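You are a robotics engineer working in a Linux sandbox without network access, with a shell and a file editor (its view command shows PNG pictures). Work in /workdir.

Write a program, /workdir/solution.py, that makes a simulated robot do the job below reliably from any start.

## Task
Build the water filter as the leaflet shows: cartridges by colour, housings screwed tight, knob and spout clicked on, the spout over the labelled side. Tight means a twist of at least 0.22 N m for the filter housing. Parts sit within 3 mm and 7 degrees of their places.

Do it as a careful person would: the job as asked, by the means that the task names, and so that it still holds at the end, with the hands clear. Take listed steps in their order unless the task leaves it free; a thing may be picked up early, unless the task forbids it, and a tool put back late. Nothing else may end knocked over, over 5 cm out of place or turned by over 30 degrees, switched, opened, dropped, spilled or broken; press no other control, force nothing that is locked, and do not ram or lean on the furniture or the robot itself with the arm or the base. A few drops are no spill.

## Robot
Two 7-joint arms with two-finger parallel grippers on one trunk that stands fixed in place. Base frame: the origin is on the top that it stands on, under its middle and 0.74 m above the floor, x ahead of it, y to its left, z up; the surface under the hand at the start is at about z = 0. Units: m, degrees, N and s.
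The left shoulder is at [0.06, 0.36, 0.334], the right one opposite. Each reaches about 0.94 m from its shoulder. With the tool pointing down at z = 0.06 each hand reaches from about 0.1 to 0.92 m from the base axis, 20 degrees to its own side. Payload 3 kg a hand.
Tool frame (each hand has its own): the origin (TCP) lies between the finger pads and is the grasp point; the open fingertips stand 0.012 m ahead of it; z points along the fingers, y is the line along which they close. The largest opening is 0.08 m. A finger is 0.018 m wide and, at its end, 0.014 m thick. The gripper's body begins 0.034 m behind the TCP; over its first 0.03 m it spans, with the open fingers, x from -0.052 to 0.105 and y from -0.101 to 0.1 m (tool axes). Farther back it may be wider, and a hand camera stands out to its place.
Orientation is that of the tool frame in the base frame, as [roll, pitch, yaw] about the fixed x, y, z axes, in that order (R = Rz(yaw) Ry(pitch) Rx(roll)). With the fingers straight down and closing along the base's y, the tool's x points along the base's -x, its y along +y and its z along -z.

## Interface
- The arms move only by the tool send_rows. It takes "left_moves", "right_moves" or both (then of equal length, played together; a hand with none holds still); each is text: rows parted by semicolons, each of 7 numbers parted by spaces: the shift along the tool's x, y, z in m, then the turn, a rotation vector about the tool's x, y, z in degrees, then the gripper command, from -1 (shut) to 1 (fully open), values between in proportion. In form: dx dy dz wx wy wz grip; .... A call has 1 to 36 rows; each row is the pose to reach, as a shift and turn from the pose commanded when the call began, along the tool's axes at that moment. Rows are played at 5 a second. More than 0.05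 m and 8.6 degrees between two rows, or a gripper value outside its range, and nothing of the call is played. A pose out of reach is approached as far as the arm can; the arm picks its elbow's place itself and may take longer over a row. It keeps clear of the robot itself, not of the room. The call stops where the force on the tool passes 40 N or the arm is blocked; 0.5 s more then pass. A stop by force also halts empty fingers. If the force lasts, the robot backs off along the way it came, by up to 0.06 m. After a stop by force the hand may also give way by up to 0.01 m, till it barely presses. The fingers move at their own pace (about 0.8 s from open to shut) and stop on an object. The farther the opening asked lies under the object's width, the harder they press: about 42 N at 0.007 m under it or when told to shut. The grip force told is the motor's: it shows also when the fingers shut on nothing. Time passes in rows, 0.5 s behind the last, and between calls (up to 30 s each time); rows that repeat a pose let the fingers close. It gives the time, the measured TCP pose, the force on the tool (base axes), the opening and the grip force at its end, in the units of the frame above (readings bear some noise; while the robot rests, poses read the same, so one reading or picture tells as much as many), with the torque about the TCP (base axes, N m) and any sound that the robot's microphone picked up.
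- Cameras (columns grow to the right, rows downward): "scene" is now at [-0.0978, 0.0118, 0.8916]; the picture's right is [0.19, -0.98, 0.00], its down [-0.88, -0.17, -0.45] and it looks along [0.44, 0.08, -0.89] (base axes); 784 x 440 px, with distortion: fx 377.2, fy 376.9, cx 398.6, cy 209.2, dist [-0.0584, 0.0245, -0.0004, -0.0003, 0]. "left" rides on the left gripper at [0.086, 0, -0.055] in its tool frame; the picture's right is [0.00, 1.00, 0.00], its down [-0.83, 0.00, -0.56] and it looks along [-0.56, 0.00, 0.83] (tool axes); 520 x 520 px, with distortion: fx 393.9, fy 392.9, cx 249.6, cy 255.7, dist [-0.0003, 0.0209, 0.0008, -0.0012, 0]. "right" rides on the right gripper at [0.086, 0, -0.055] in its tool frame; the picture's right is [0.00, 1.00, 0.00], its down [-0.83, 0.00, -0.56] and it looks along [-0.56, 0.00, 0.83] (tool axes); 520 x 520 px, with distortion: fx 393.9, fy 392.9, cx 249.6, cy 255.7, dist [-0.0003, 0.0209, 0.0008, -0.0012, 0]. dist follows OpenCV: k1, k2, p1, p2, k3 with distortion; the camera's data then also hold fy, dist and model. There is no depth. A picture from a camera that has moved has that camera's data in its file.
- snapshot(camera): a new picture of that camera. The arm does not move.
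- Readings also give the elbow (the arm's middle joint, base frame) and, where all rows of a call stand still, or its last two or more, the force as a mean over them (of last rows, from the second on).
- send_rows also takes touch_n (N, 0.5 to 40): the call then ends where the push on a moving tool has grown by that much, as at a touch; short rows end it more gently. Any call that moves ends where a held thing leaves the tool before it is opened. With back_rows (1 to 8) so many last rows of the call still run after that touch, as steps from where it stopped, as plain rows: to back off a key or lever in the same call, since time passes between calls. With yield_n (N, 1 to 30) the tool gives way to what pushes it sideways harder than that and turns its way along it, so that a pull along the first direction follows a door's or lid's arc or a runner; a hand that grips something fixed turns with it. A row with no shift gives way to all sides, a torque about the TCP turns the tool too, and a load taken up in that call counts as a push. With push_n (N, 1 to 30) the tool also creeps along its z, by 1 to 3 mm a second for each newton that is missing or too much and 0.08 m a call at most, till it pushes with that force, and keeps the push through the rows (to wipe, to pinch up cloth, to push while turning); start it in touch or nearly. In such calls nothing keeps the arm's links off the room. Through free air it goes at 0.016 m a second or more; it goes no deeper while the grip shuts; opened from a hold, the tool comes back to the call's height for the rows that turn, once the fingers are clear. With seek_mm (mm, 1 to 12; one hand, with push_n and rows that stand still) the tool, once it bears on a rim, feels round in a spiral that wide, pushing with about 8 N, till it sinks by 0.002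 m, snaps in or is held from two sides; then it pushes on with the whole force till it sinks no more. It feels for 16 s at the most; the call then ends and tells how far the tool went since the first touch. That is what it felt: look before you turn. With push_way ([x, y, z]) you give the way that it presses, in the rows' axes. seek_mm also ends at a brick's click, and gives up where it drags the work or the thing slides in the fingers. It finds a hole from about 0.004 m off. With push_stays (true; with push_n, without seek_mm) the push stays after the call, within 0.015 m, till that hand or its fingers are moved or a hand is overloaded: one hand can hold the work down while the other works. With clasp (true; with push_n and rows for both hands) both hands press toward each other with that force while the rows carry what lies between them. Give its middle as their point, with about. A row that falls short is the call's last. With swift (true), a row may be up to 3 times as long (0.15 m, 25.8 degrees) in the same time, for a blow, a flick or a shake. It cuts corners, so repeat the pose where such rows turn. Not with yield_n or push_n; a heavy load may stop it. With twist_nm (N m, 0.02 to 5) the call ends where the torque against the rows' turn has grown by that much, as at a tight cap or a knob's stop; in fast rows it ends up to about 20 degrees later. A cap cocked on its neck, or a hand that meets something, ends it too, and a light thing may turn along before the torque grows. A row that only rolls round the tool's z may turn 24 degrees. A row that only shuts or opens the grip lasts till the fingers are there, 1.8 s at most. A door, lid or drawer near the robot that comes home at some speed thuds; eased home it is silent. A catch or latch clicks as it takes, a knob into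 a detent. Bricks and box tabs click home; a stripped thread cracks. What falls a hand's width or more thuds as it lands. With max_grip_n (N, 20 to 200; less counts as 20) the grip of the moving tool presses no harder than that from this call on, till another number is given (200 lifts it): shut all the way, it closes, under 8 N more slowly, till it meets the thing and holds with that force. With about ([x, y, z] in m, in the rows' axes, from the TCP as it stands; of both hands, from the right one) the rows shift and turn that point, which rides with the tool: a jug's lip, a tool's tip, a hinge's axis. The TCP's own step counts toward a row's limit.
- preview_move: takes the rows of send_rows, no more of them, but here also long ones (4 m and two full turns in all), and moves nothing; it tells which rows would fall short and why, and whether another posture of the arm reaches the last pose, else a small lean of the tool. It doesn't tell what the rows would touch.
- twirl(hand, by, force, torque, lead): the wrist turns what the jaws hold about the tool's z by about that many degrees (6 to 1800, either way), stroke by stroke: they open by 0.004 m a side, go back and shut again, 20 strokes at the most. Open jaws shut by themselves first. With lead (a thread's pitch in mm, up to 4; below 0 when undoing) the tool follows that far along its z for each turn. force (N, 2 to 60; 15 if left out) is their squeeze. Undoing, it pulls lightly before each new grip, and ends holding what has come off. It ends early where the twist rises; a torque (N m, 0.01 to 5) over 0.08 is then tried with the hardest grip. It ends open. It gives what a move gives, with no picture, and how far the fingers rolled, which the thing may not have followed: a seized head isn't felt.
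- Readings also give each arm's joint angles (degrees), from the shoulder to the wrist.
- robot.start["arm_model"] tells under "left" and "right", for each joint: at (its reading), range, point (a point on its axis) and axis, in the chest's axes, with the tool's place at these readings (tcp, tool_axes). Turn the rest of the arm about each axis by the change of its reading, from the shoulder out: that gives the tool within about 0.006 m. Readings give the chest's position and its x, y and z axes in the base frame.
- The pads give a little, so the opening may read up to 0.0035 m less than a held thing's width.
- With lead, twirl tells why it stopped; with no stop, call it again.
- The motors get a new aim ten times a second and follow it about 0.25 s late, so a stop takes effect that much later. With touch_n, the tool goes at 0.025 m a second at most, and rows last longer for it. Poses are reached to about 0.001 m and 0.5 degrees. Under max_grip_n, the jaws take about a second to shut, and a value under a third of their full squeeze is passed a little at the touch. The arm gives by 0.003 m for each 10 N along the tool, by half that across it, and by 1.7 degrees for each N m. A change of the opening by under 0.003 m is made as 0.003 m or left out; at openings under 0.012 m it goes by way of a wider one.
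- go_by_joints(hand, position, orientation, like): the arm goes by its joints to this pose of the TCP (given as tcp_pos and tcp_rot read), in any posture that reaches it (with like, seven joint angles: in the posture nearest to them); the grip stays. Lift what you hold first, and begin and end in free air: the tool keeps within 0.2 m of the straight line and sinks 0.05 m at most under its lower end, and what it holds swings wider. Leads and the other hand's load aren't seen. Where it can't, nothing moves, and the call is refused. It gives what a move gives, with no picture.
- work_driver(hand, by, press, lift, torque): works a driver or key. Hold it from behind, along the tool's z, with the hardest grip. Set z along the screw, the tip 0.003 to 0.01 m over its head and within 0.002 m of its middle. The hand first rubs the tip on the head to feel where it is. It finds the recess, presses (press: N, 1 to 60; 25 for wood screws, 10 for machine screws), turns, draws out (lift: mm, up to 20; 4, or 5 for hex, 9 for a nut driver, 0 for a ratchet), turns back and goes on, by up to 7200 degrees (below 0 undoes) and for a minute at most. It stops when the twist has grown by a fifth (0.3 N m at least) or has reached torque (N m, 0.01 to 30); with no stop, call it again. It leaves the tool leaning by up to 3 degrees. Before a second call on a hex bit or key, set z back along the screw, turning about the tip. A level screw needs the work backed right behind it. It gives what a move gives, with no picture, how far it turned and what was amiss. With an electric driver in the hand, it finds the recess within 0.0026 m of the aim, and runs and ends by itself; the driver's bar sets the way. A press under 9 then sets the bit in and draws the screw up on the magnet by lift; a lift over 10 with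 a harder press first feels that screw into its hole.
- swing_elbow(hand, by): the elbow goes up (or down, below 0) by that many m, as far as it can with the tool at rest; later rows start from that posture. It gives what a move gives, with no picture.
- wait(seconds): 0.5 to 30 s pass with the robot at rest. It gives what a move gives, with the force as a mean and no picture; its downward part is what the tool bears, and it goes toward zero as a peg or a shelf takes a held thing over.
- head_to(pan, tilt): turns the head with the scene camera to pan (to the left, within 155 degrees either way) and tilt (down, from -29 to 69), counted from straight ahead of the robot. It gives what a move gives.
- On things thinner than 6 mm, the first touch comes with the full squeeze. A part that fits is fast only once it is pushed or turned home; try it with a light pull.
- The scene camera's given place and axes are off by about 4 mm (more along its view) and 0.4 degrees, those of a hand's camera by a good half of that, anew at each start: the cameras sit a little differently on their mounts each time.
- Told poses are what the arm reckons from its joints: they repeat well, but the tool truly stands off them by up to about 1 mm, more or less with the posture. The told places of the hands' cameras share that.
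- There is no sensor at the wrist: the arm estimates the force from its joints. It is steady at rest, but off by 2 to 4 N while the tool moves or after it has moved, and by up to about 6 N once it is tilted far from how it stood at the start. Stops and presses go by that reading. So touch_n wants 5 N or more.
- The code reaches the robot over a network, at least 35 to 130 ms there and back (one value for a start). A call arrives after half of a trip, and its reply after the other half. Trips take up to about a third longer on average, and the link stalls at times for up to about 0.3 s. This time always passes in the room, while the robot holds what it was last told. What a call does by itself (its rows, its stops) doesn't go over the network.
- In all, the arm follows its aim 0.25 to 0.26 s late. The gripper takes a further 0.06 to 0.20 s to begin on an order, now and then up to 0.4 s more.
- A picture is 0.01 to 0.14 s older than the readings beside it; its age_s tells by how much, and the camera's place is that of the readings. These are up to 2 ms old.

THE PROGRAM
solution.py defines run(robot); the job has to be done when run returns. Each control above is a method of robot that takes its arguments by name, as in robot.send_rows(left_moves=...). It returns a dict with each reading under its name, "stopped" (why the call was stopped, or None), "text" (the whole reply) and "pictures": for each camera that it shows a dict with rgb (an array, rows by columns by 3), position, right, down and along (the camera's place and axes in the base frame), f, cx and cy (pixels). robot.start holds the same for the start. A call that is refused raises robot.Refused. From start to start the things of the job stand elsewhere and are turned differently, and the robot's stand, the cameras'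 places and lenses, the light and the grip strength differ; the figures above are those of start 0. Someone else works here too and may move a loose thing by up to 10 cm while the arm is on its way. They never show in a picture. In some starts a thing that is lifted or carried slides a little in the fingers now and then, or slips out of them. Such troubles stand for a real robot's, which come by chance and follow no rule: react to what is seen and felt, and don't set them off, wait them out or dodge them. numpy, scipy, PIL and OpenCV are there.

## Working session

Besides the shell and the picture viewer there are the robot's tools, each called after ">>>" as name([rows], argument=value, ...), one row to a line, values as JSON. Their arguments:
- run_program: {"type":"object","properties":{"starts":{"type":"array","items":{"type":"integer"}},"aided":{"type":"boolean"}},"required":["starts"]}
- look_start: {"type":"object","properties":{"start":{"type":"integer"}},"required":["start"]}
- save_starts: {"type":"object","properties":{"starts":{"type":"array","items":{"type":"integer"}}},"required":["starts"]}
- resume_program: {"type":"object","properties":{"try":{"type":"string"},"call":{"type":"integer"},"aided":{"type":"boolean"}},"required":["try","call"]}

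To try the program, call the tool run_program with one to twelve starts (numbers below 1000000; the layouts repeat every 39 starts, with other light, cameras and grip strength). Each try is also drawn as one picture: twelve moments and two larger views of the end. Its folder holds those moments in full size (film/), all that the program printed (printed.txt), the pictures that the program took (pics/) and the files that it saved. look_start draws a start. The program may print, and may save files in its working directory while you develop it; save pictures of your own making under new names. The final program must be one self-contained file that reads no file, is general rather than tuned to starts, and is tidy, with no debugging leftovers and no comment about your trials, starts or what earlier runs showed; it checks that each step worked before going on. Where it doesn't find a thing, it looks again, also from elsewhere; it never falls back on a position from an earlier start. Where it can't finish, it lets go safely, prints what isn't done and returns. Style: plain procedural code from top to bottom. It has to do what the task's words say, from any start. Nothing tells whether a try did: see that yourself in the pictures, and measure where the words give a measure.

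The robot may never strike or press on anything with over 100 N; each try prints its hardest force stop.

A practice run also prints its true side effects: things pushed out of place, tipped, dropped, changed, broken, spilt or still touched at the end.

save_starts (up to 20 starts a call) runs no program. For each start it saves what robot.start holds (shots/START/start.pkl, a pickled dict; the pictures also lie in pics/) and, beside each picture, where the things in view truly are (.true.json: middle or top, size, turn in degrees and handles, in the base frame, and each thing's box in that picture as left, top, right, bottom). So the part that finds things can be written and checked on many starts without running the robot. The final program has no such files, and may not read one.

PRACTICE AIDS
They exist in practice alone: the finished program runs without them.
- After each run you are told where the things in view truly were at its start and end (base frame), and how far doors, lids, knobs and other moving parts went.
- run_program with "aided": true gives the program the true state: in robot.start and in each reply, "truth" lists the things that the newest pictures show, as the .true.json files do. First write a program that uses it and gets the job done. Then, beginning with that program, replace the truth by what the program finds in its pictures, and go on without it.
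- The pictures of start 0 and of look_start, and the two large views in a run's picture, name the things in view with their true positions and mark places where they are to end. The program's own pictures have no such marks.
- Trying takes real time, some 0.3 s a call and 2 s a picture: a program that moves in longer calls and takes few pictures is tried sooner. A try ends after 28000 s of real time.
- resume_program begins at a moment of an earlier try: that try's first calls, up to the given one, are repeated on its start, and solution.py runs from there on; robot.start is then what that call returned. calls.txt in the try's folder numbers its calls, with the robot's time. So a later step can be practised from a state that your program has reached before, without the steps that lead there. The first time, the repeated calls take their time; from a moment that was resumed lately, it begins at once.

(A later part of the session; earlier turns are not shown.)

View /workdir/view/a.png

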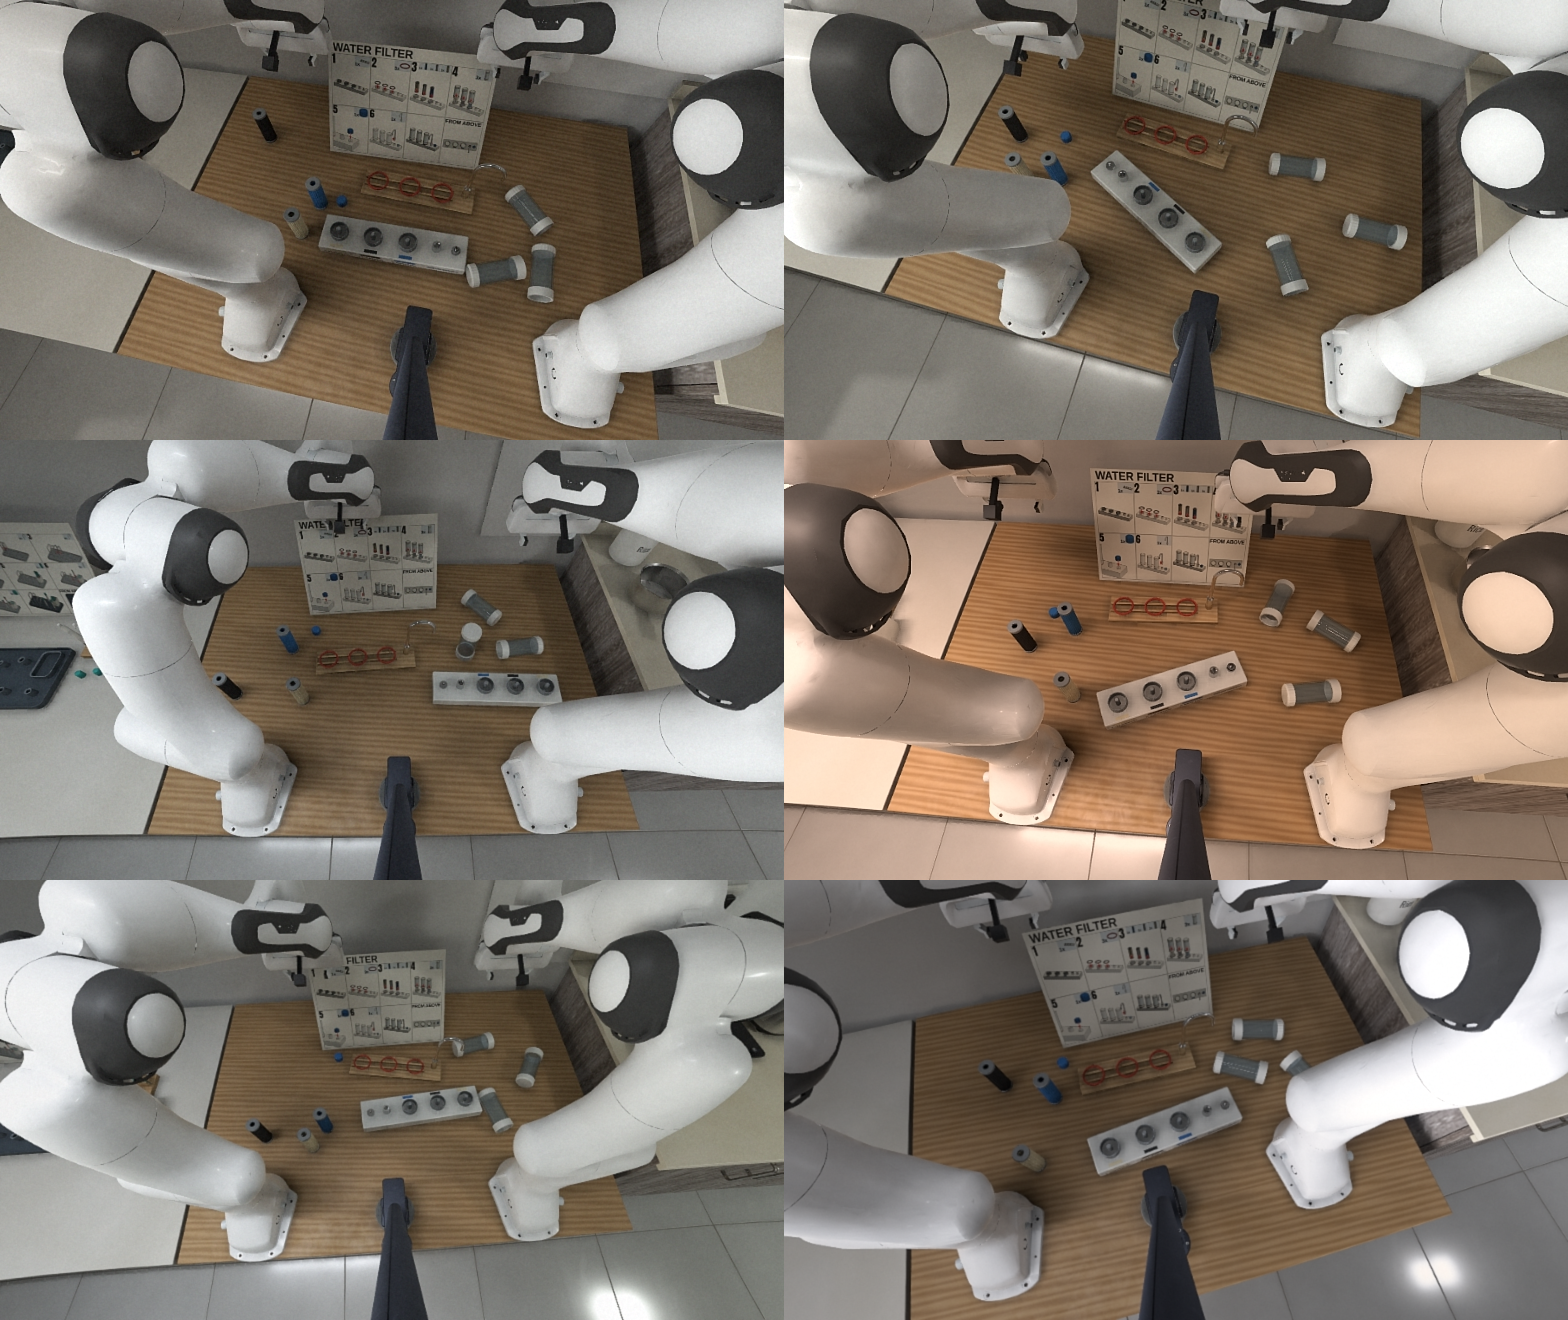

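```bash
cd /workdir; cat > dev/lib0.py <<'EOF'
import numpy as np, cv2, pickle, time, os
from scipy.spatial.transform import Rotation as Rot
np.set_printoptions(precision=4, suppress=True, linewidth=200)
S = {}
A = np.array
def unit(v):
    v = np.asarray(v, float); return v/np.linalg.norm(v)
def begin(robot):
    S['robot']=robot; S['r']=robot.start; S['grip']={}; S['n']=0
    for h in ('left','right'):
        S['grip'][h]=1.0 if robot.start[h+'_grip_force']<5 and robot.start[h+'_finger_gap']>0.075 else (-1.0 if robot.start[h+'_grip_force']>5 else robot.start[h+'_finger_gap']/0.04-1)
def pose(h):
    r=S['r']; return A(r[h+'_tcp_pos']), Rot.from_euler('xyz', r[h+'_tcp_rot'], degrees=True).as_matrix()
def frame(z, x):
    z=unit(z); x=A(x,float); x=unit(x-z*(x@z)); return np.column_stack([x,np.cross(z,x),z])
def down(yaw=0.0):
    a=np.radians(yaw); return frame([0,0,-1],[-np.cos(a),-np.sin(a),0])
def rotv(axis,deg):
    return Rot.from_rotvec(unit(axis)*np.radians(deg)).as_matrix()
def show(tag,h):
    r=S['r']; print(tag,h,'t',r['time'],r[h+'_tcp_pos'],r[h+'_tcp_rot'],'F',r[h+'_ft_force'],'M',r[h+'_moment'],'gap',r[h+'_finger_gap'],r[h+'_grip_force'],'q',r[h+'_joint angles'],'stop',r['stopped'])
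    extra=[l for l in r['text'].split('\n') if not l.startswith(('time','left_','right_','chest','head pan'))]
    if extra: print('    ',extra)
def send(h, poses, grip=None, **kw):
    if grip is not None: S['grip'][h]=grip
    p0,R0=pose(h)
    rows=[]
    for p,R in poses:
        d=R0.T@(p-p0); w=np.degrees(Rot.from_matrix(R0.T@R).as_rotvec())
        rows.append(' '.join('%.5f'%v for v in [*d,*w,S['grip'][h]]))
    S['r']=S['robot'].send_rows(**{h+'_moves':';'.join(rows)},**kw)
    return S['r']
def move(h,p,R=None,step=0.04,astep=8.0,grip=None,**kw):
    p=A(p,float)
    for _ in range(6):
        p0,R0=pose(h)
        if R is None: R=R0
        w=Rot.from_matrix(R0.T@R).as_rotvec()
        n=max(1,int(np.ceil(max(np.linalg.norm(p-p0)/step,np.degrees(np.linalg.norm(w))/astep))))
        r=send(h,[(p0+(p-p0)*i/n,R0@Rot.from_rotvec(w*i/n).as_matrix()) for i in range(1,min(n,36)+1)],grip,**kw)
        if n<=36 or r['stopped']: break
    return r
def grip(h,g,**kw):
    S['grip'][h]=g
    S['r']=S['robot'].send_rows(**{h+'_moves':'0 0 0 0 0 0 %.4f'%g},**kw); return S['r']
def snap(cam,name=None):
    r=S['robot'].snapshot(camera=cam)
    p=r['pictures'][cam]
    if name:
        cv2.imwrite(name+'.png',p['rgb'][:,:,::-1]); pickle.dump(dict(p,truth=r.get('truth')),open(name+'.pkl','wb'))
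    return p
CAMP=A([0.086,0,-0.055]); CAMR=np.column_stack([[0,1,0],[-0.8263,0,-0.5632],[-0.5632,0,0.8263]])
def cam_tool(target,along,dist,up):
    z=unit(along); y=unit(A(up,float)-z*(z@A(up,float))); Rc=np.column_stack([np.cross(y,z),y,z])
    R=Rc@CAMR.T
    R=Rot.from_matrix(R).as_matrix()
    return A(target)-z*dist-R@CAMP,R
EOF
cat > dev/e1.py <<'EOF'
def run(robot):
    begin(robot)
    print(dir(robot))
    print(robot.start.get('truth'))
    h='left'
    move(h,[0.40,0.3,0.33],down()); show('a',h)
    print(S['r'].keys(), S['r']['pictures'].keys()); print(S['r']['text'])
    move('right',[0.45,-0.35,0.33],down())
    for i,(y,z) in enumerate([(0.115,0.12),(0.22,0.17),(0.115,0.17),(0.01,0.17),(0.22,0.07),(0.115,0.07),(0.01,0.07)]):
        x=0.493+z*0.362
        p,R=cam_tool([x,y,z],[0.85,0,-0.5],0.42 if i==0 else 0.2,[0,0,1])
        move(h,p,R); show('leaf',h); snap(h,'leaf%d'%i)
    move(h,[0.35,0.15,0.3],down())
    for i,(t,d) in enumerate([([0.235,0.089,0.05],0.42),([0.235,0.19,0.05],0.2),([0.235,0.089,0.05],0.2),([0.235,-0.02,0.05],0.2),([0.40,0.1,0.02],0.22),([0.31,0.28,0.02],0.28)]):
        p,R=cam_tool(t,[0.2,0,-1],d,[1,0,0])
        move(h,p,R); show('base',h); snap(h,'base%d'%i)
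    move(h,[0.35,0.35,0.35],down())
    h='right'
    for i,(t,a,d) in enumerate([([0.405,-0.08,0.08],[0.7,0,-0.7],0.3),([0.3,-0.23,0.03],[0.2,0,-1],0.4),([0.386,-0.236,0.03],[0.6,0.5,-0.7],0.25),([0.386,-0.236,0.03],[0.0,0.0,-0.7],0.22)]):
        p,R=cam_tool(t,a,d,[1,0,1])
        move(h,p,R); show('r',h); snap(h,'r%d'%i)
EOF
cat dev/lib0.py dev/e1.py > solution.py
```

```text
(no output)
```

>>> run_program(starts=[0], aided=true)

```text
start 0: the program ran to its end; ended at 38 s after 38 calls; force stops 0; side effects: none; picture: runs/004_start0/film.png
truly, at the start (base frame, m): filter base middle [0.235, 0.089, 0.032], turned -90.0 degrees; sealing ring middle [0.405, 0.164, 0.023], turned -92.0 degrees; sediment cartridge middle [0.229, 0.328, 0.056], turned 25.0 degrees; sealing ring middle [0.402, 0.077, 0.023], turned -92.0 degrees; carbon cartridge middle [0.504, 0.51, 0.056], turned -62.0 degrees; sealing ring middle [0.399, -0.01, 0.023], turned -92.0 degrees; mineral cartridge middle [0.318, 0.302, 0.056], turned -173.0 degrees; filter housing middle [0.206, -0.163, 0.028], turned -161.0 degrees; filter housing middle [0.224, -0.274, 0.028], turned -3.0 degrees; filter housing middle [0.386, -0.236, 0.028], turned 41.0 degrees; valve knob middle [0.333, 0.248, 0.01], turned 173.0 degrees; filter spout middle [0.405, -0.108, 0.095], turned -2.0 degrees; filter leaflet middle [0.589, 0.115, 0.133], turned -89.0 degrees; ribbed parts board middle [0.401, 0.054, 0.016], turned -92.0 degrees
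truly, at the end (base frame, m): filter base middle [0.235, 0.089, 0.032], turned -90.0 degrees; sealing ring middle [0.405, 0.164, 0.023], turned -92.0 degrees; sediment cartridge middle [0.229, 0.328, 0.056], turned 25.0 degrees; sealing ring middle [0.402, 0.077, 0.023], turned -92.0 degrees; carbon cartridge middle [0.504, 0.51, 0.056], turned -62.0 degrees; sealing ring middle [0.399, -0.01, 0.023], turned -92.0 degrees; mineral cartridge middle [0.318, 0.302, 0.056], turned -173.0 degrees; filter housing middle [0.206, -0.163, 0.028], turned -161.0 degrees; filter housing middle [0.224, -0.274, 0.028], turned -3.0 degrees; filter housing middle [0.386, -0.236, 0.028], turned 41.0 degrees; valve knob middle [0.333, 0.248, 0.01], turned 173.0 degrees; filter spout middle [0.405, -0.108, 0.095], turned -2.0 degrees; ribbed parts board middle [0.401, 0.054, 0.016], turned -92.0 degrees; filter leaflet middle [0.589, 0.115, 0.133], turned -89.0 degrees
6.1, 145.1, -11.5, 84.6, 78.9] stop None
     ["left joints allow a turn about the tool's z of: [320.0, -60.0]"]
base left t 21.2 [0.2531, 0.1895, 0.1611] [-179.7, -23.2, 180.0] F [1.7, 1.2, 1.8] M [-0.11, 0.23, -0.06] gap 0.08 0.1 q [-87.6, 47.6, 108.4, 166.4, -35.2, 61.2, 61.9] stop None
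     ["left joints allow a turn about the tool's z of: [290.0, -80.0]"]
base left t 22.5 [0.2533, 0.0886, 0.1615] [179.7, -23.1, -180.0] F [1.9, 1.7, 0.8] M [-0.02, 0.29, -0.13] gap 0.08 0.0 q [-60.4, 38.1, 100.1, 156.5, -26.2, 52.6, 67.9] stop None
     ["left joints allow a turn about the tool's z of: [300.0, -70.0]"]
base left t 23.8 [0.2531, -0.02, 0.1629] [179.7, -23.2, 179.9] F [2.2, 1.9, 0.5] M [-0.16, 0.38, -0.16] gap 0.08 0.0 q [-29.5, 33.4, 83.9, 142.0, -18.5, 49.7, 71.1] stop None
     ["left joints allow a turn about the tool's z of: [310.0, -70.0]"]
base left t 25.7 [0.4146, 0.101, 0.151] [-179.5, -22.8, -180.0] F [1.0, 1.6, 1.2] M [-0.12, 0.28, -0.12] gap 0.08 0.1 q [-44.7, 36.8, 76.4, 134.1, -26.1, 60.0, 52.9] stop None
     ["left joints allow a turn about the tool's z of: [290.0, -80.0]"]
base left t 27.6 [0.3129, 0.2792, 0.2098] [-179.7, -22.5, -179.9] F [2.6, 1.1, -0.1] M [-0.03, 0.32, -0.03] gap 0.08 0.0 q [-106.8, 51.0, 116.6, 160.2, -33.6, 76.2, 46.4] stop None
     ["left joints allow a turn about the tool's z of: [280.0, -100.0]"]
r right t 31.8 [0.2874, -0.0801, 0.254] [-179.9, 10.7, -179.8] F [0.3, -0.1, 0.0] M [-0.03, 0.04, -0.01] gap 0.08 0.0 q [26.7, -34.2, 29.9, 162.8, 11.6, 41.7, 44.7] stop None
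     ["right joints allow a turn about the tool's z of: [110.0, -310.0]"]
r right t 33.5 [0.2786, -0.2303, 0.338] [179.6, -22.8, 179.8] F [0.6, 0.1, 0.2] M [0.03, -0.06, 0.14] gap 0.08 0.0 q [21.8, -40.8, 1.2, 152.7, 9.8, 89.2, 20.9] stop None
     ["right joints allow a turn about the tool's z of: [140.0, -300.0]"]
r right t 36.2 [0.3232, -0.3029, 0.1751] [161.5, 6.8, -163.3] F [1.0, -0.6, 0.6] M [-0.06, 0.08, 0.03] gap 0.08 0.0 q [-50.0, -63.5, 63.6, 173.6, 75.9, 80.1, -66.0] stop None
     ["right hand out of reach, approached as far as the arm can: row 6 (row 6: the arm would meet the robot's body; short by 0.015 m and 3.0 degrees)", "right joints allow a turn about the tool's z of: [0.0, -140.0]"]
r right t 38.0 [0.4266, -0.2366, 0.1559] [-180.0, -34.4, -179.9] F [0.5, -1.2, 0.1] M [0.13, 0.16, 0.22] gap 0.08 0.0 q [-86.0, -58.7, 95.1, 129.7, 51.1, 97.4, -27.4] stop None
     ["right joints allow a turn about the tool's z of: [160.0, -210.0]"]
```

```bash
cd /workdir; ls runs/004_start0 runs/004_start0/*/; head -c 4500 runs/004_start0/printed.txt; cat > dev/mont.py <<'EOF'
import sys,cv2,numpy as np
out=sys.argv[1]; nc=int(sys.argv[2]); sc=float(sys.argv[3])
ims=[cv2.imread(f) for f in sys.argv[4:]]
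H=max(i.shape[0] for i in ims); W=max(i.shape[1] for i in ims)
ims=[cv2.copyMakeBorder(i,0,H-i.shape[0],0,W-i.shape[1],0) for i in ims]
for i,f in zip(ims,sys.argv[4:]): cv2.putText(i,f.split('/')[-1][:-4],(3,12),0,0.45,(0,255,255),1)
while len(ims)%nc: ims.append(np.zeros_like(ims[0]))
m=np.vstack([np.hstack(ims[i:i+nc]) for i in range(0,len(ims),nc)])
cv2.imwrite(out,cv2.resize(m,None,fx=sc,fy=sc,interpolation=cv2.INTER_CUBIC if sc>1 else cv2.INTER_AREA))
EOF
python3 - <<'EOF'
import cv2,numpy as np
ims=[cv2.imread(f'/workdir/runs/004_start0/leaf{i}.png')[::-1,::-1] for i in range(1,7)]
cv2.imwrite('/workdir/view/a.png',np.vstack([np.hstack(ims[i:i+3]) for i in (0,3)]))
EOF
```

```text
runs/004_start0:
base0.pkl
base0.png
base1.pkl
base1.png
base2.pkl
base2.png
base3.pkl
base3.png
base4.pkl
base4.png
base5.pkl
base5.png
calls.txt
film
film.png
leaf0.pkl
leaf0.png
leaf1.pkl
leaf1.png
leaf2.pkl
leaf2.png
leaf3.pkl
leaf3.png
leaf4.pkl
leaf4.png
leaf5.pkl
leaf5.png
leaf6.pkl
leaf6.png
pics
printed.txt
r0.pkl
r0.png
r1.pkl
r1.png
r2.pkl
r2.png
r3.pkl
r3.png
solution.py

runs/004_start0/film/:
00_0s.png
01_5s.png
02_5s.png
03_11s.png
04_18s.png
05_18s.png
06_23s.png
07_23s.png
08_28s.png
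09_33s.png
10_33s.png
11_38s.png

runs/004_start0/pics/:
000_left.json
000_left.png
000_right.json
000_right.png
000_scene.json
000_scene.png
005_left.json
005_left.png
007_left.json
007_left.png
009_left.json
009_left.png
012_left.json
012_left.png
014_left.json
014_left.png
016_left.json
016_left.png
018_left.json
018_left.png
022_left.json
022_left.png
024_left.json
024_left.png
026_left.json
026_left.png
029_left.json
029_left.png
031_left.json
031_left.png
033_left.json
033_left.png
037_right.json
037_right.png
040_right.json
040_right.png
042_right.json
042_right.png
044_right.json
044_right.png
['Refused', '__class__', '__delattr__', '__dict__', '__dir__', '__doc__', '__eq__', '__firstlineno__', '__format__', '__ge__', '__getattr__', '__getattribute__', '__getstate__', '__gt__', '__hash__', '__init__', '__init_subclass__', '__le__', '__lt__', '__module__', '__ne__', '__new__', '__reduce__', '__reduce_ex__', '__repr__', '__setattr__', '__sizeof__', '__static_attributes__', '__str__', '__subclasshook__', '__weakref__', '_answer', '_n', 'start']
[{'name': 'filter base', 'centre': [0.235, 0.089, 0.032], 'size': [0.36, 0.09, 0.064], 'yaw': -90.0, 'tilt': 0, 'foot_top_z': [0.0, 0.064]}, {'name': 'sealing ring', 'centre': [0.405, 0.164, 0.023], 'size': [0.057, 0.057, 0.005], 'yaw': -92.0, 'tilt': 0, 'foot_top_z': [0.02, 0.025]}, {'name': 'sediment cartridge', 'centre': [0.229, 0.328, 0.056], 'size': [0.037, 0.037, 0.112], 'yaw': 25.0, 'tilt': 0, 'foot_top_z': [0.0, 0.112]}, {'name': 'sealing ring', 'centre': [0.402, 0.077, 0.023], 'size': [0.057, 0.057, 0.005], 'yaw': -92.0, 'tilt': 0, 'foot_top_z': [0.02, 0.025]}, {'name': 'carbon cartridge', 'centre': [0.504, 0.51, 0.056], 'size': [0.037, 0.037, 0.112], 'yaw': -62.0, 'tilt': 0, 'foot_top_z': [0.0, 0.112]}, {'name': 'sealing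 ring', 'centre': [0.399, -0.01, 0.023], 'size': [0.057, 0.057, 0.005], 'yaw': -92.0, 'tilt': 0, 'foot_top_z': [0.02, 0.025]}, {'name': 'mineral cartridge', 'centre': [0.318, 0.302, 0.056], 'size': [0.037, 0.037, 0.112], 'yaw': -173.0, 'tilt': 0, 'foot_top_z': [0.0, 0.112]}, {'name': 'filter housing', 'centre': [0.206, -0.163, 0.028], 'size': [0.057, 0.057, 0.13], 'yaw': -161.0, 'tilt': 90, 'foot_top_z': [-0.005, 0.062]}, {'name': 'filter housing', 'centre': [0.224, -0.274, 0.028], 'size': [0.057, 0.057, 0.13], 'yaw': -3.0, 'tilt': 90, 'foot_top_z': [0.0, 0.057]}, {'name': 'filter housing', 'centre': [0.386, -0.236, 0.028], 'size': [0.057, 0.057, 0.13], 'yaw': 41.0, 'tilt': 90, 'foot_top_z': [0.0, 0.057]}, {'name': 'valve knob', 'centre': [0.333, 0.248, 0.01], 'size': [0.028, 0.028, 0.02], 'yaw': 173.0, 'tilt': 0, 'foot_top_z': [0.0, 0.02]}, {'name': 'filter spout', 'centre': [0.405, -0.108, 0.095], 'size': [0.018, 0.085, 0.163], 'yaw': -2.0, 'tilt': 3, 'foot_top_z': [0.012, 0.178]}, {'name': 'filter leaflet', 'centre': [0.589, 0.115, 0.133], 'size': [0.42, 0.193, 0.265], 'yaw': -89.0, 'tilt': 0, 'foot_top_z': [0.0, 0.265]}, {'name': 'ribbed parts board', 'centre': [0.401, 0.054, 0.016], 'size': [0.3, 0.08, 0.032], 'yaw': -92.0, 'tilt': 0, 'foot_top_z': [0.0, 0.032]}]
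a left t 1.6 [0.3997, 0.3001, 0.3293] [179.9, 0.2, -179.9] F [-0.2, 0.5, 0.7] M [0.0, 0.02, 0.04] gap 0.08 0.1 q [3.3, -37.1, 6.3, 153.8, 4.1, 63.0, 6.5] stop None
     ["left joints allow a turn about the tool's z of: [270.0, -160.0]"]
dict_keys(['stopped', 'text', 'time', 'left_tcp_pos', 'left_tcp_rot', 'left_ft_force', 'left_moment', 'left_finger_gap', 'left_grip_force', 'left_joint angles', 'left_elbow', 'right_tcp_pos', 'right_tcp_rot', 'right_ft_force', 'right_moment', 'right_finger_gap', 'right_grip_force', 'right_joint angles', 'right_elbow', "left joints allow a turn about the tool's z of", 'chest position', 'chest axes', 'head pan, tilt', 'truth', 'pictures']) dict_keys([])
time: 1.6
left_tcp_pos: [0.3997, 0.3001, 0.3293]
left_tcp_rot: [179.9, 0.2, -179.9]
left_ft_force: [-0.2, 0.5, 0.7]
left_moment: [0.0, 0.02, 0.04]
left_finger_gap: 0.08
left_grip_force: 0.1
left_joint angles: [3.3, -37.1, 6.3, 153.8, 4.1, 63.0, 6.5]
left_elbow: [-0.0649, 0.3581, 0.6361]
right_tcp_pos: [0.5999, -0.135, 0.2644]
right_tcp_rot: [180.0, 0.0, 180.0]
right_ft_force: [0.2, 0.1, 0.1]
right_moment: [0.03, 0.01, 0.0]
right_finger_gap: 0.08
right_grip_force: 0.0
right_joint angles: [17.8, 10.3, 5.0, 115.6, -1.1, 54.1, 23.4]
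right_elbow: [0.1891, -0.3109, 0.63]
left joints allow a turn about the tool's z of: [270.0, -160.0]
chest position: [0.0, 0.0001, 0.3342]
chest axes: [[1.0, 0.0001, 0.0], [-0.0001, 1.0, 0.0], [0.0, 0.0, 1.0]]
head pan, tilt: [10.7, 63.3]
leaf left t 5.4 [0.2756, 0.1154, 0.3198] [179.8, 25.3, 180.0] F [-1.5, 0.5, -0.2] M [-0.04, -0.27, 0.15] gap 0.08 0.0 q [22.7, -59.6, 37.8, 168.0, 17.3, 48.6, 39.6] stop None
     ["left joints allow a turn about the tool's z of: [310.0, -110.0]"]
leaf left t 7.5 [0.4834, 0.2191, 0.2584] [-179.9, 24.8, 179.8] F [-1.8, -0.5, 0.6] M [-0.06, -0.33, 0.14] gap 0.08 0.1 q [-7.0, -20.8, 28.8, 159.6, 3.1, 15.6, 19.3] stop None
     ["left joints allow a turn about the tool's z of: [280.0, -140.0]"]
leaf left t 9.1 [0.484, 0.1142, 0.2583] [-179.8, 25
```

View /workdir/view/a.png

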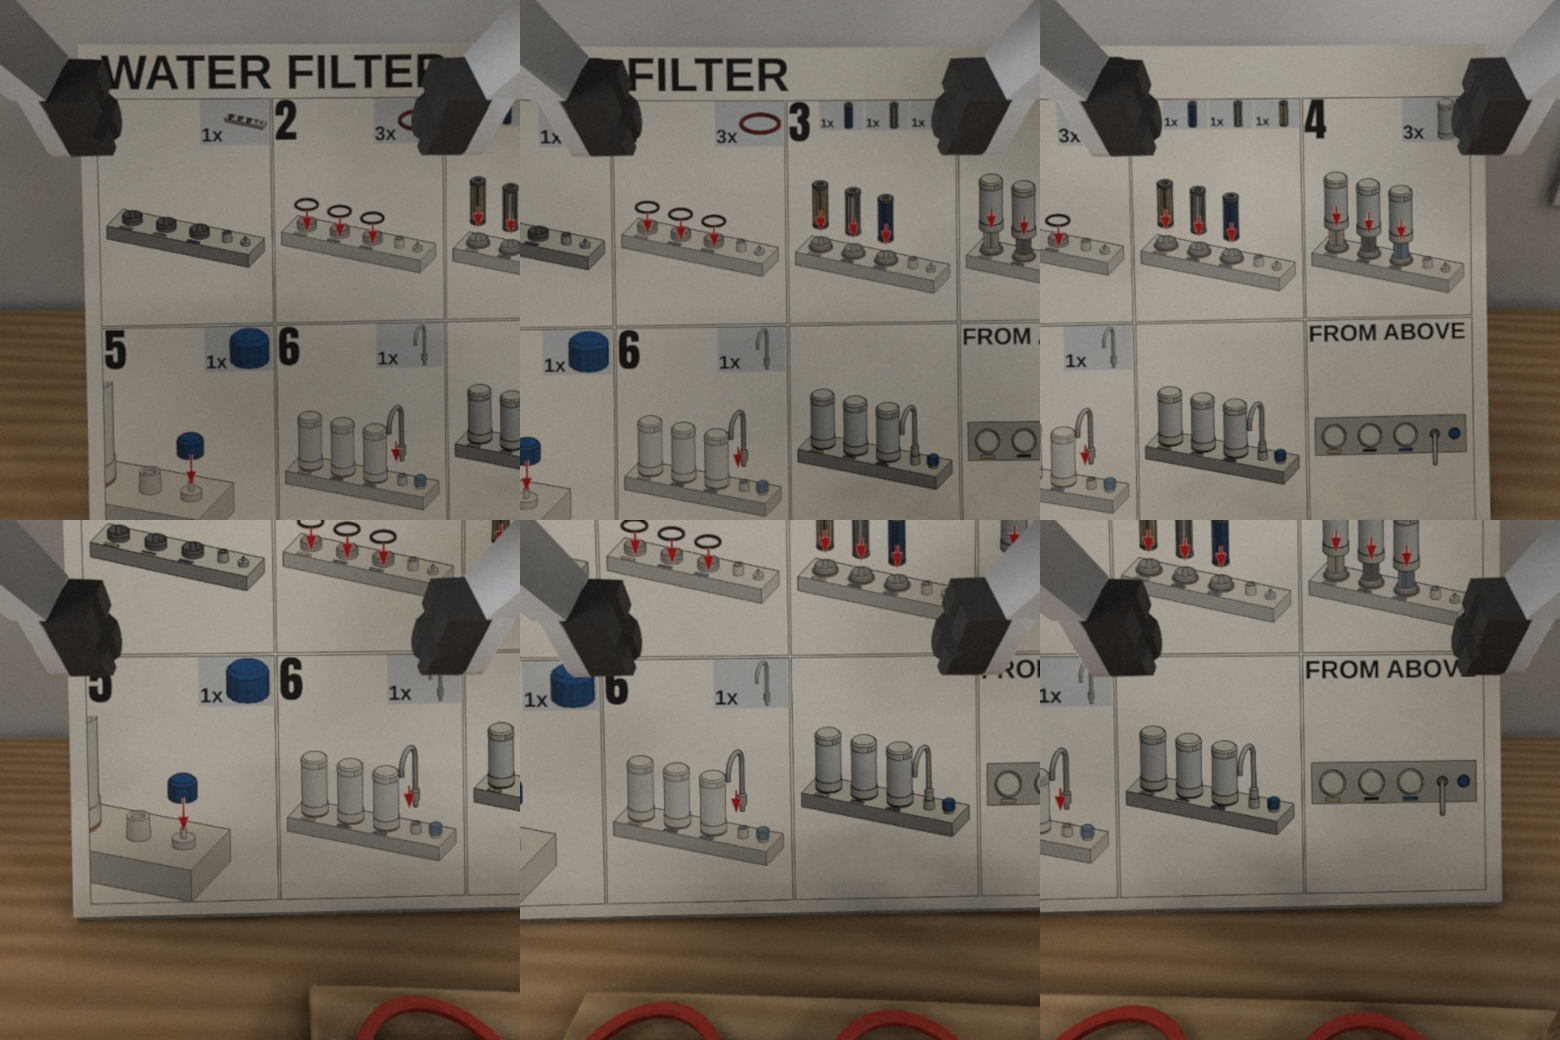

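```bash
cd /workdir; R=runs/004_start0; python3 dev/mont.py view/a.png 3 1 $R/base?.png;  python3 dev/mont.py view/b.png 2 1.5 $R/r?.png
```

```text
(no output)
```

View /workdir/view/a.png

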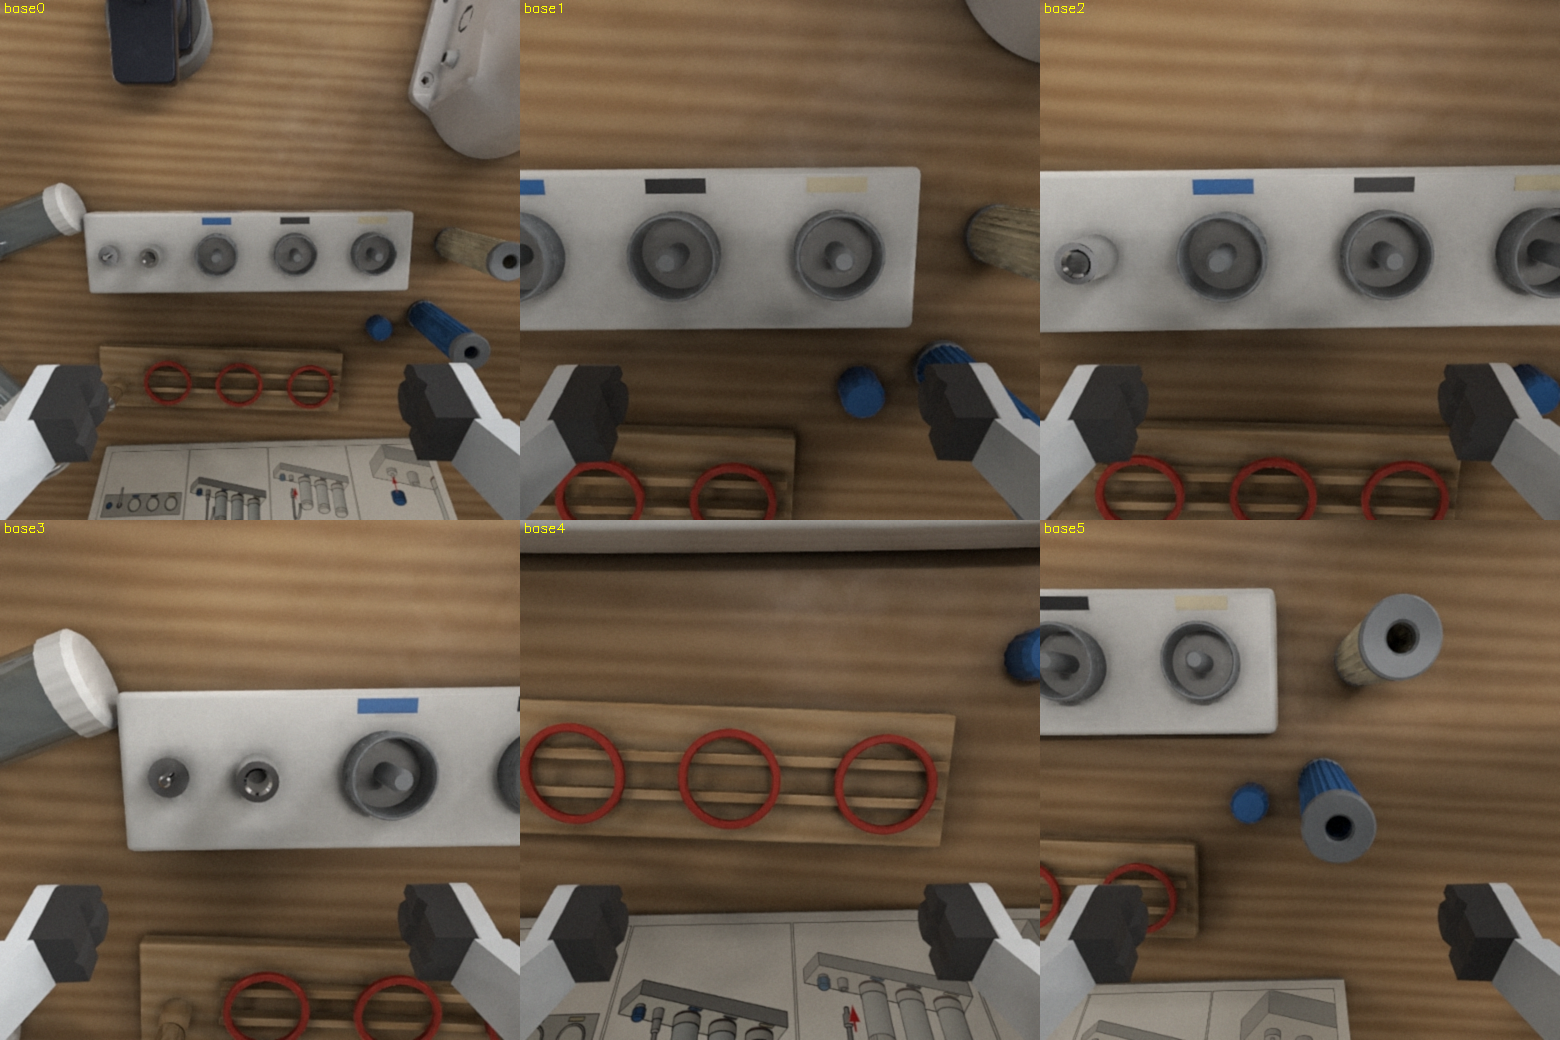

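View /workdir/view/b.png

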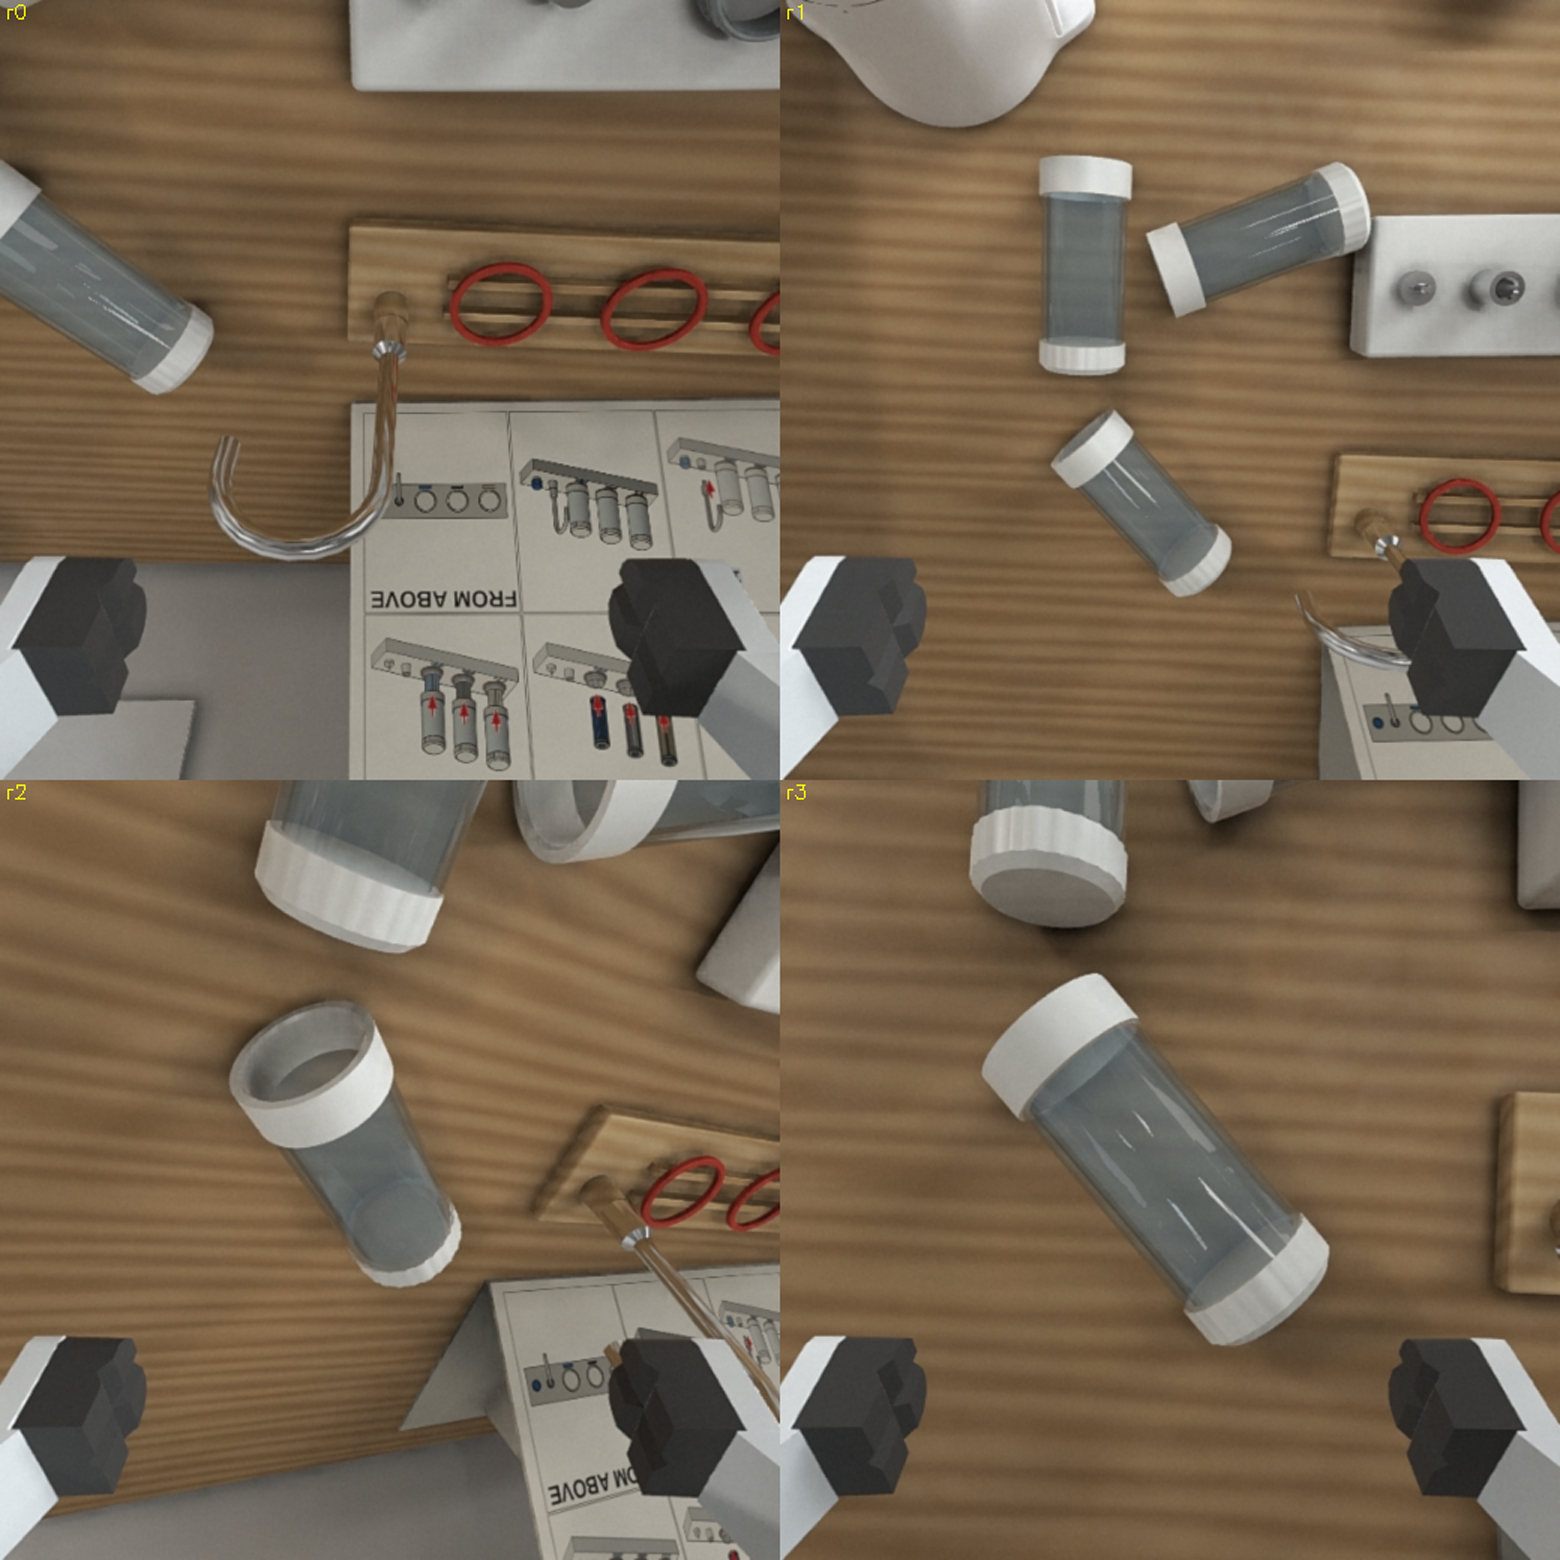

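View /workdir/runs/004_start0/film.png

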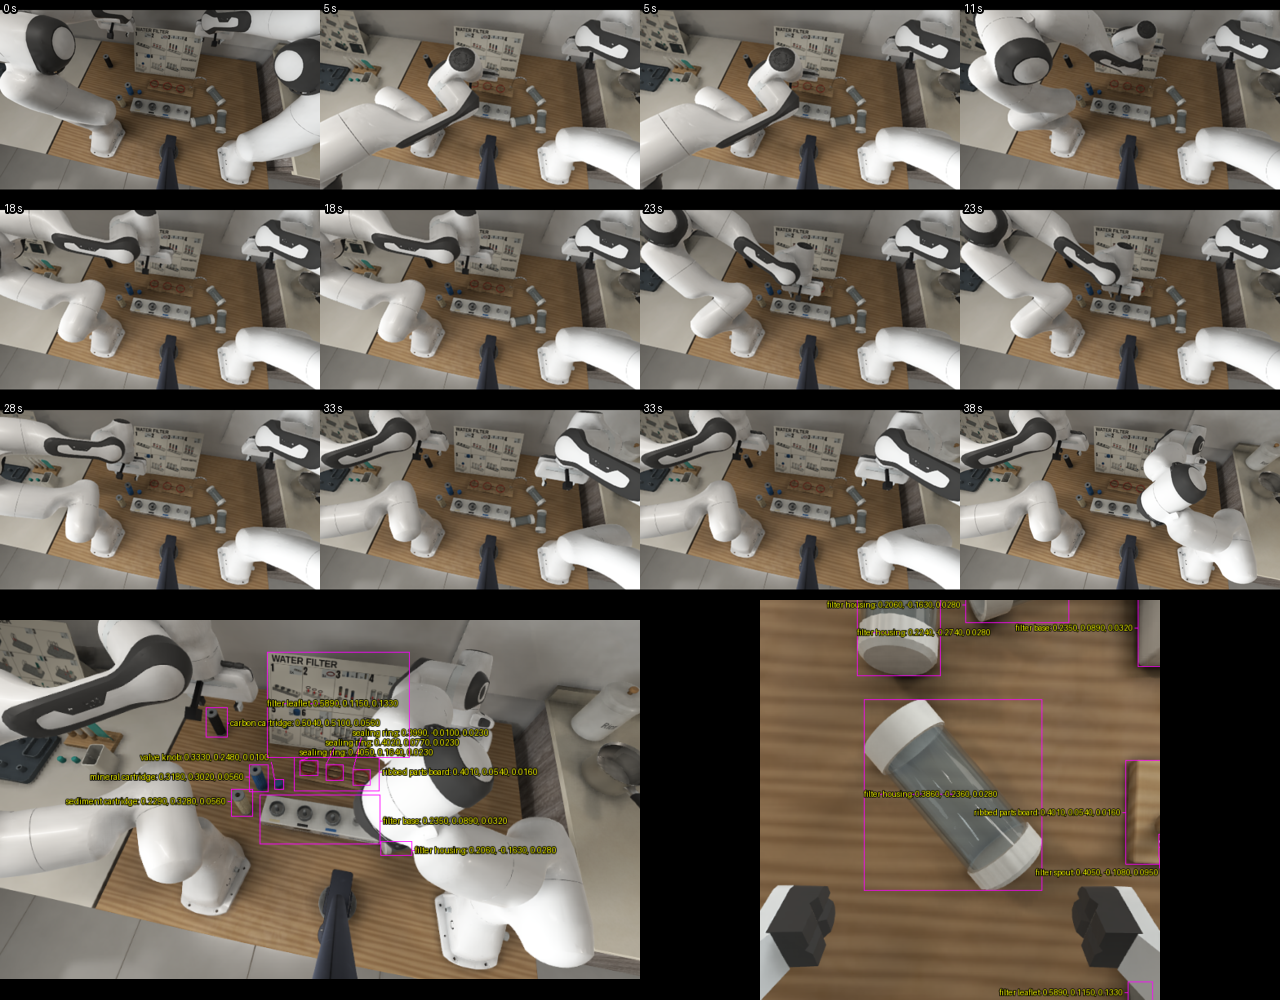

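```bash
cd /workdir; cat > dev/e2.py <<'EOF'
def run(robot):
    begin(robot)
    h='left'
    move(h,[0.40,0.3,0.33],down()); 
    move('right',[0.45,-0.35,0.33],down())
    i=0
    move(h,[0.28,0.0,0.25],down()); 
    for p,pit in [([0.26,-0.045,0.085],0),([0.28,-0.045,0.085],-10),([0.29,-0.045,0.10],-25),([0.26,0.04,0.085],0),([0.26,0.13,0.085],0),([0.26,0.22,0.085],0)]:
        move(h,p,rotv([0,1,0],-pit)@down()); show('b',h); snap(h,'b%d'%i); i+=1
    move(h,[0.28,0.0,0.25],down()); 
    for t,a,d in [([0.235,-0.045,0.045],[-0.8,0,-0.6],0.14),([0.235,0.04,0.045],[-0.8,0,-0.6],0.14),([0.235,0.13,0.045],[-0.8,0,-0.6],0.2)]:
        p,R=cam_tool(t,a,d,[0,0,1])
        # turn of 180 degrees about the vertical by way of 90
        if i==6:
            move(h,[0.28,0.0,0.25],down(-90)); move(h,[0.24,0.0,0.25],down(-179))
        move(h,p,R); show('b',h); snap(h,'b%d'%i); i+=1
    move(h,[0.28,0.1,0.3],down(-90)); 
    move(h,[0.35,0.35,0.35],down())
    h='right'
    for t,a,d in [([0.396,-0.09,0.09],[0.9,0,-0.45],0.24),([0.396,-0.075,0.04],[0.8,0,-0.6],0.16)]:
        p,R=cam_tool(t,a,d,[0,0,1])
        move(h,p+[0,0,0.05],R);move(h,p,R); show('r',h); snap(h,'r%d'%i); i+=1
EOF
cat dev/lib0.py dev/e2.py > solution.py
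```

```text
(no output)
```

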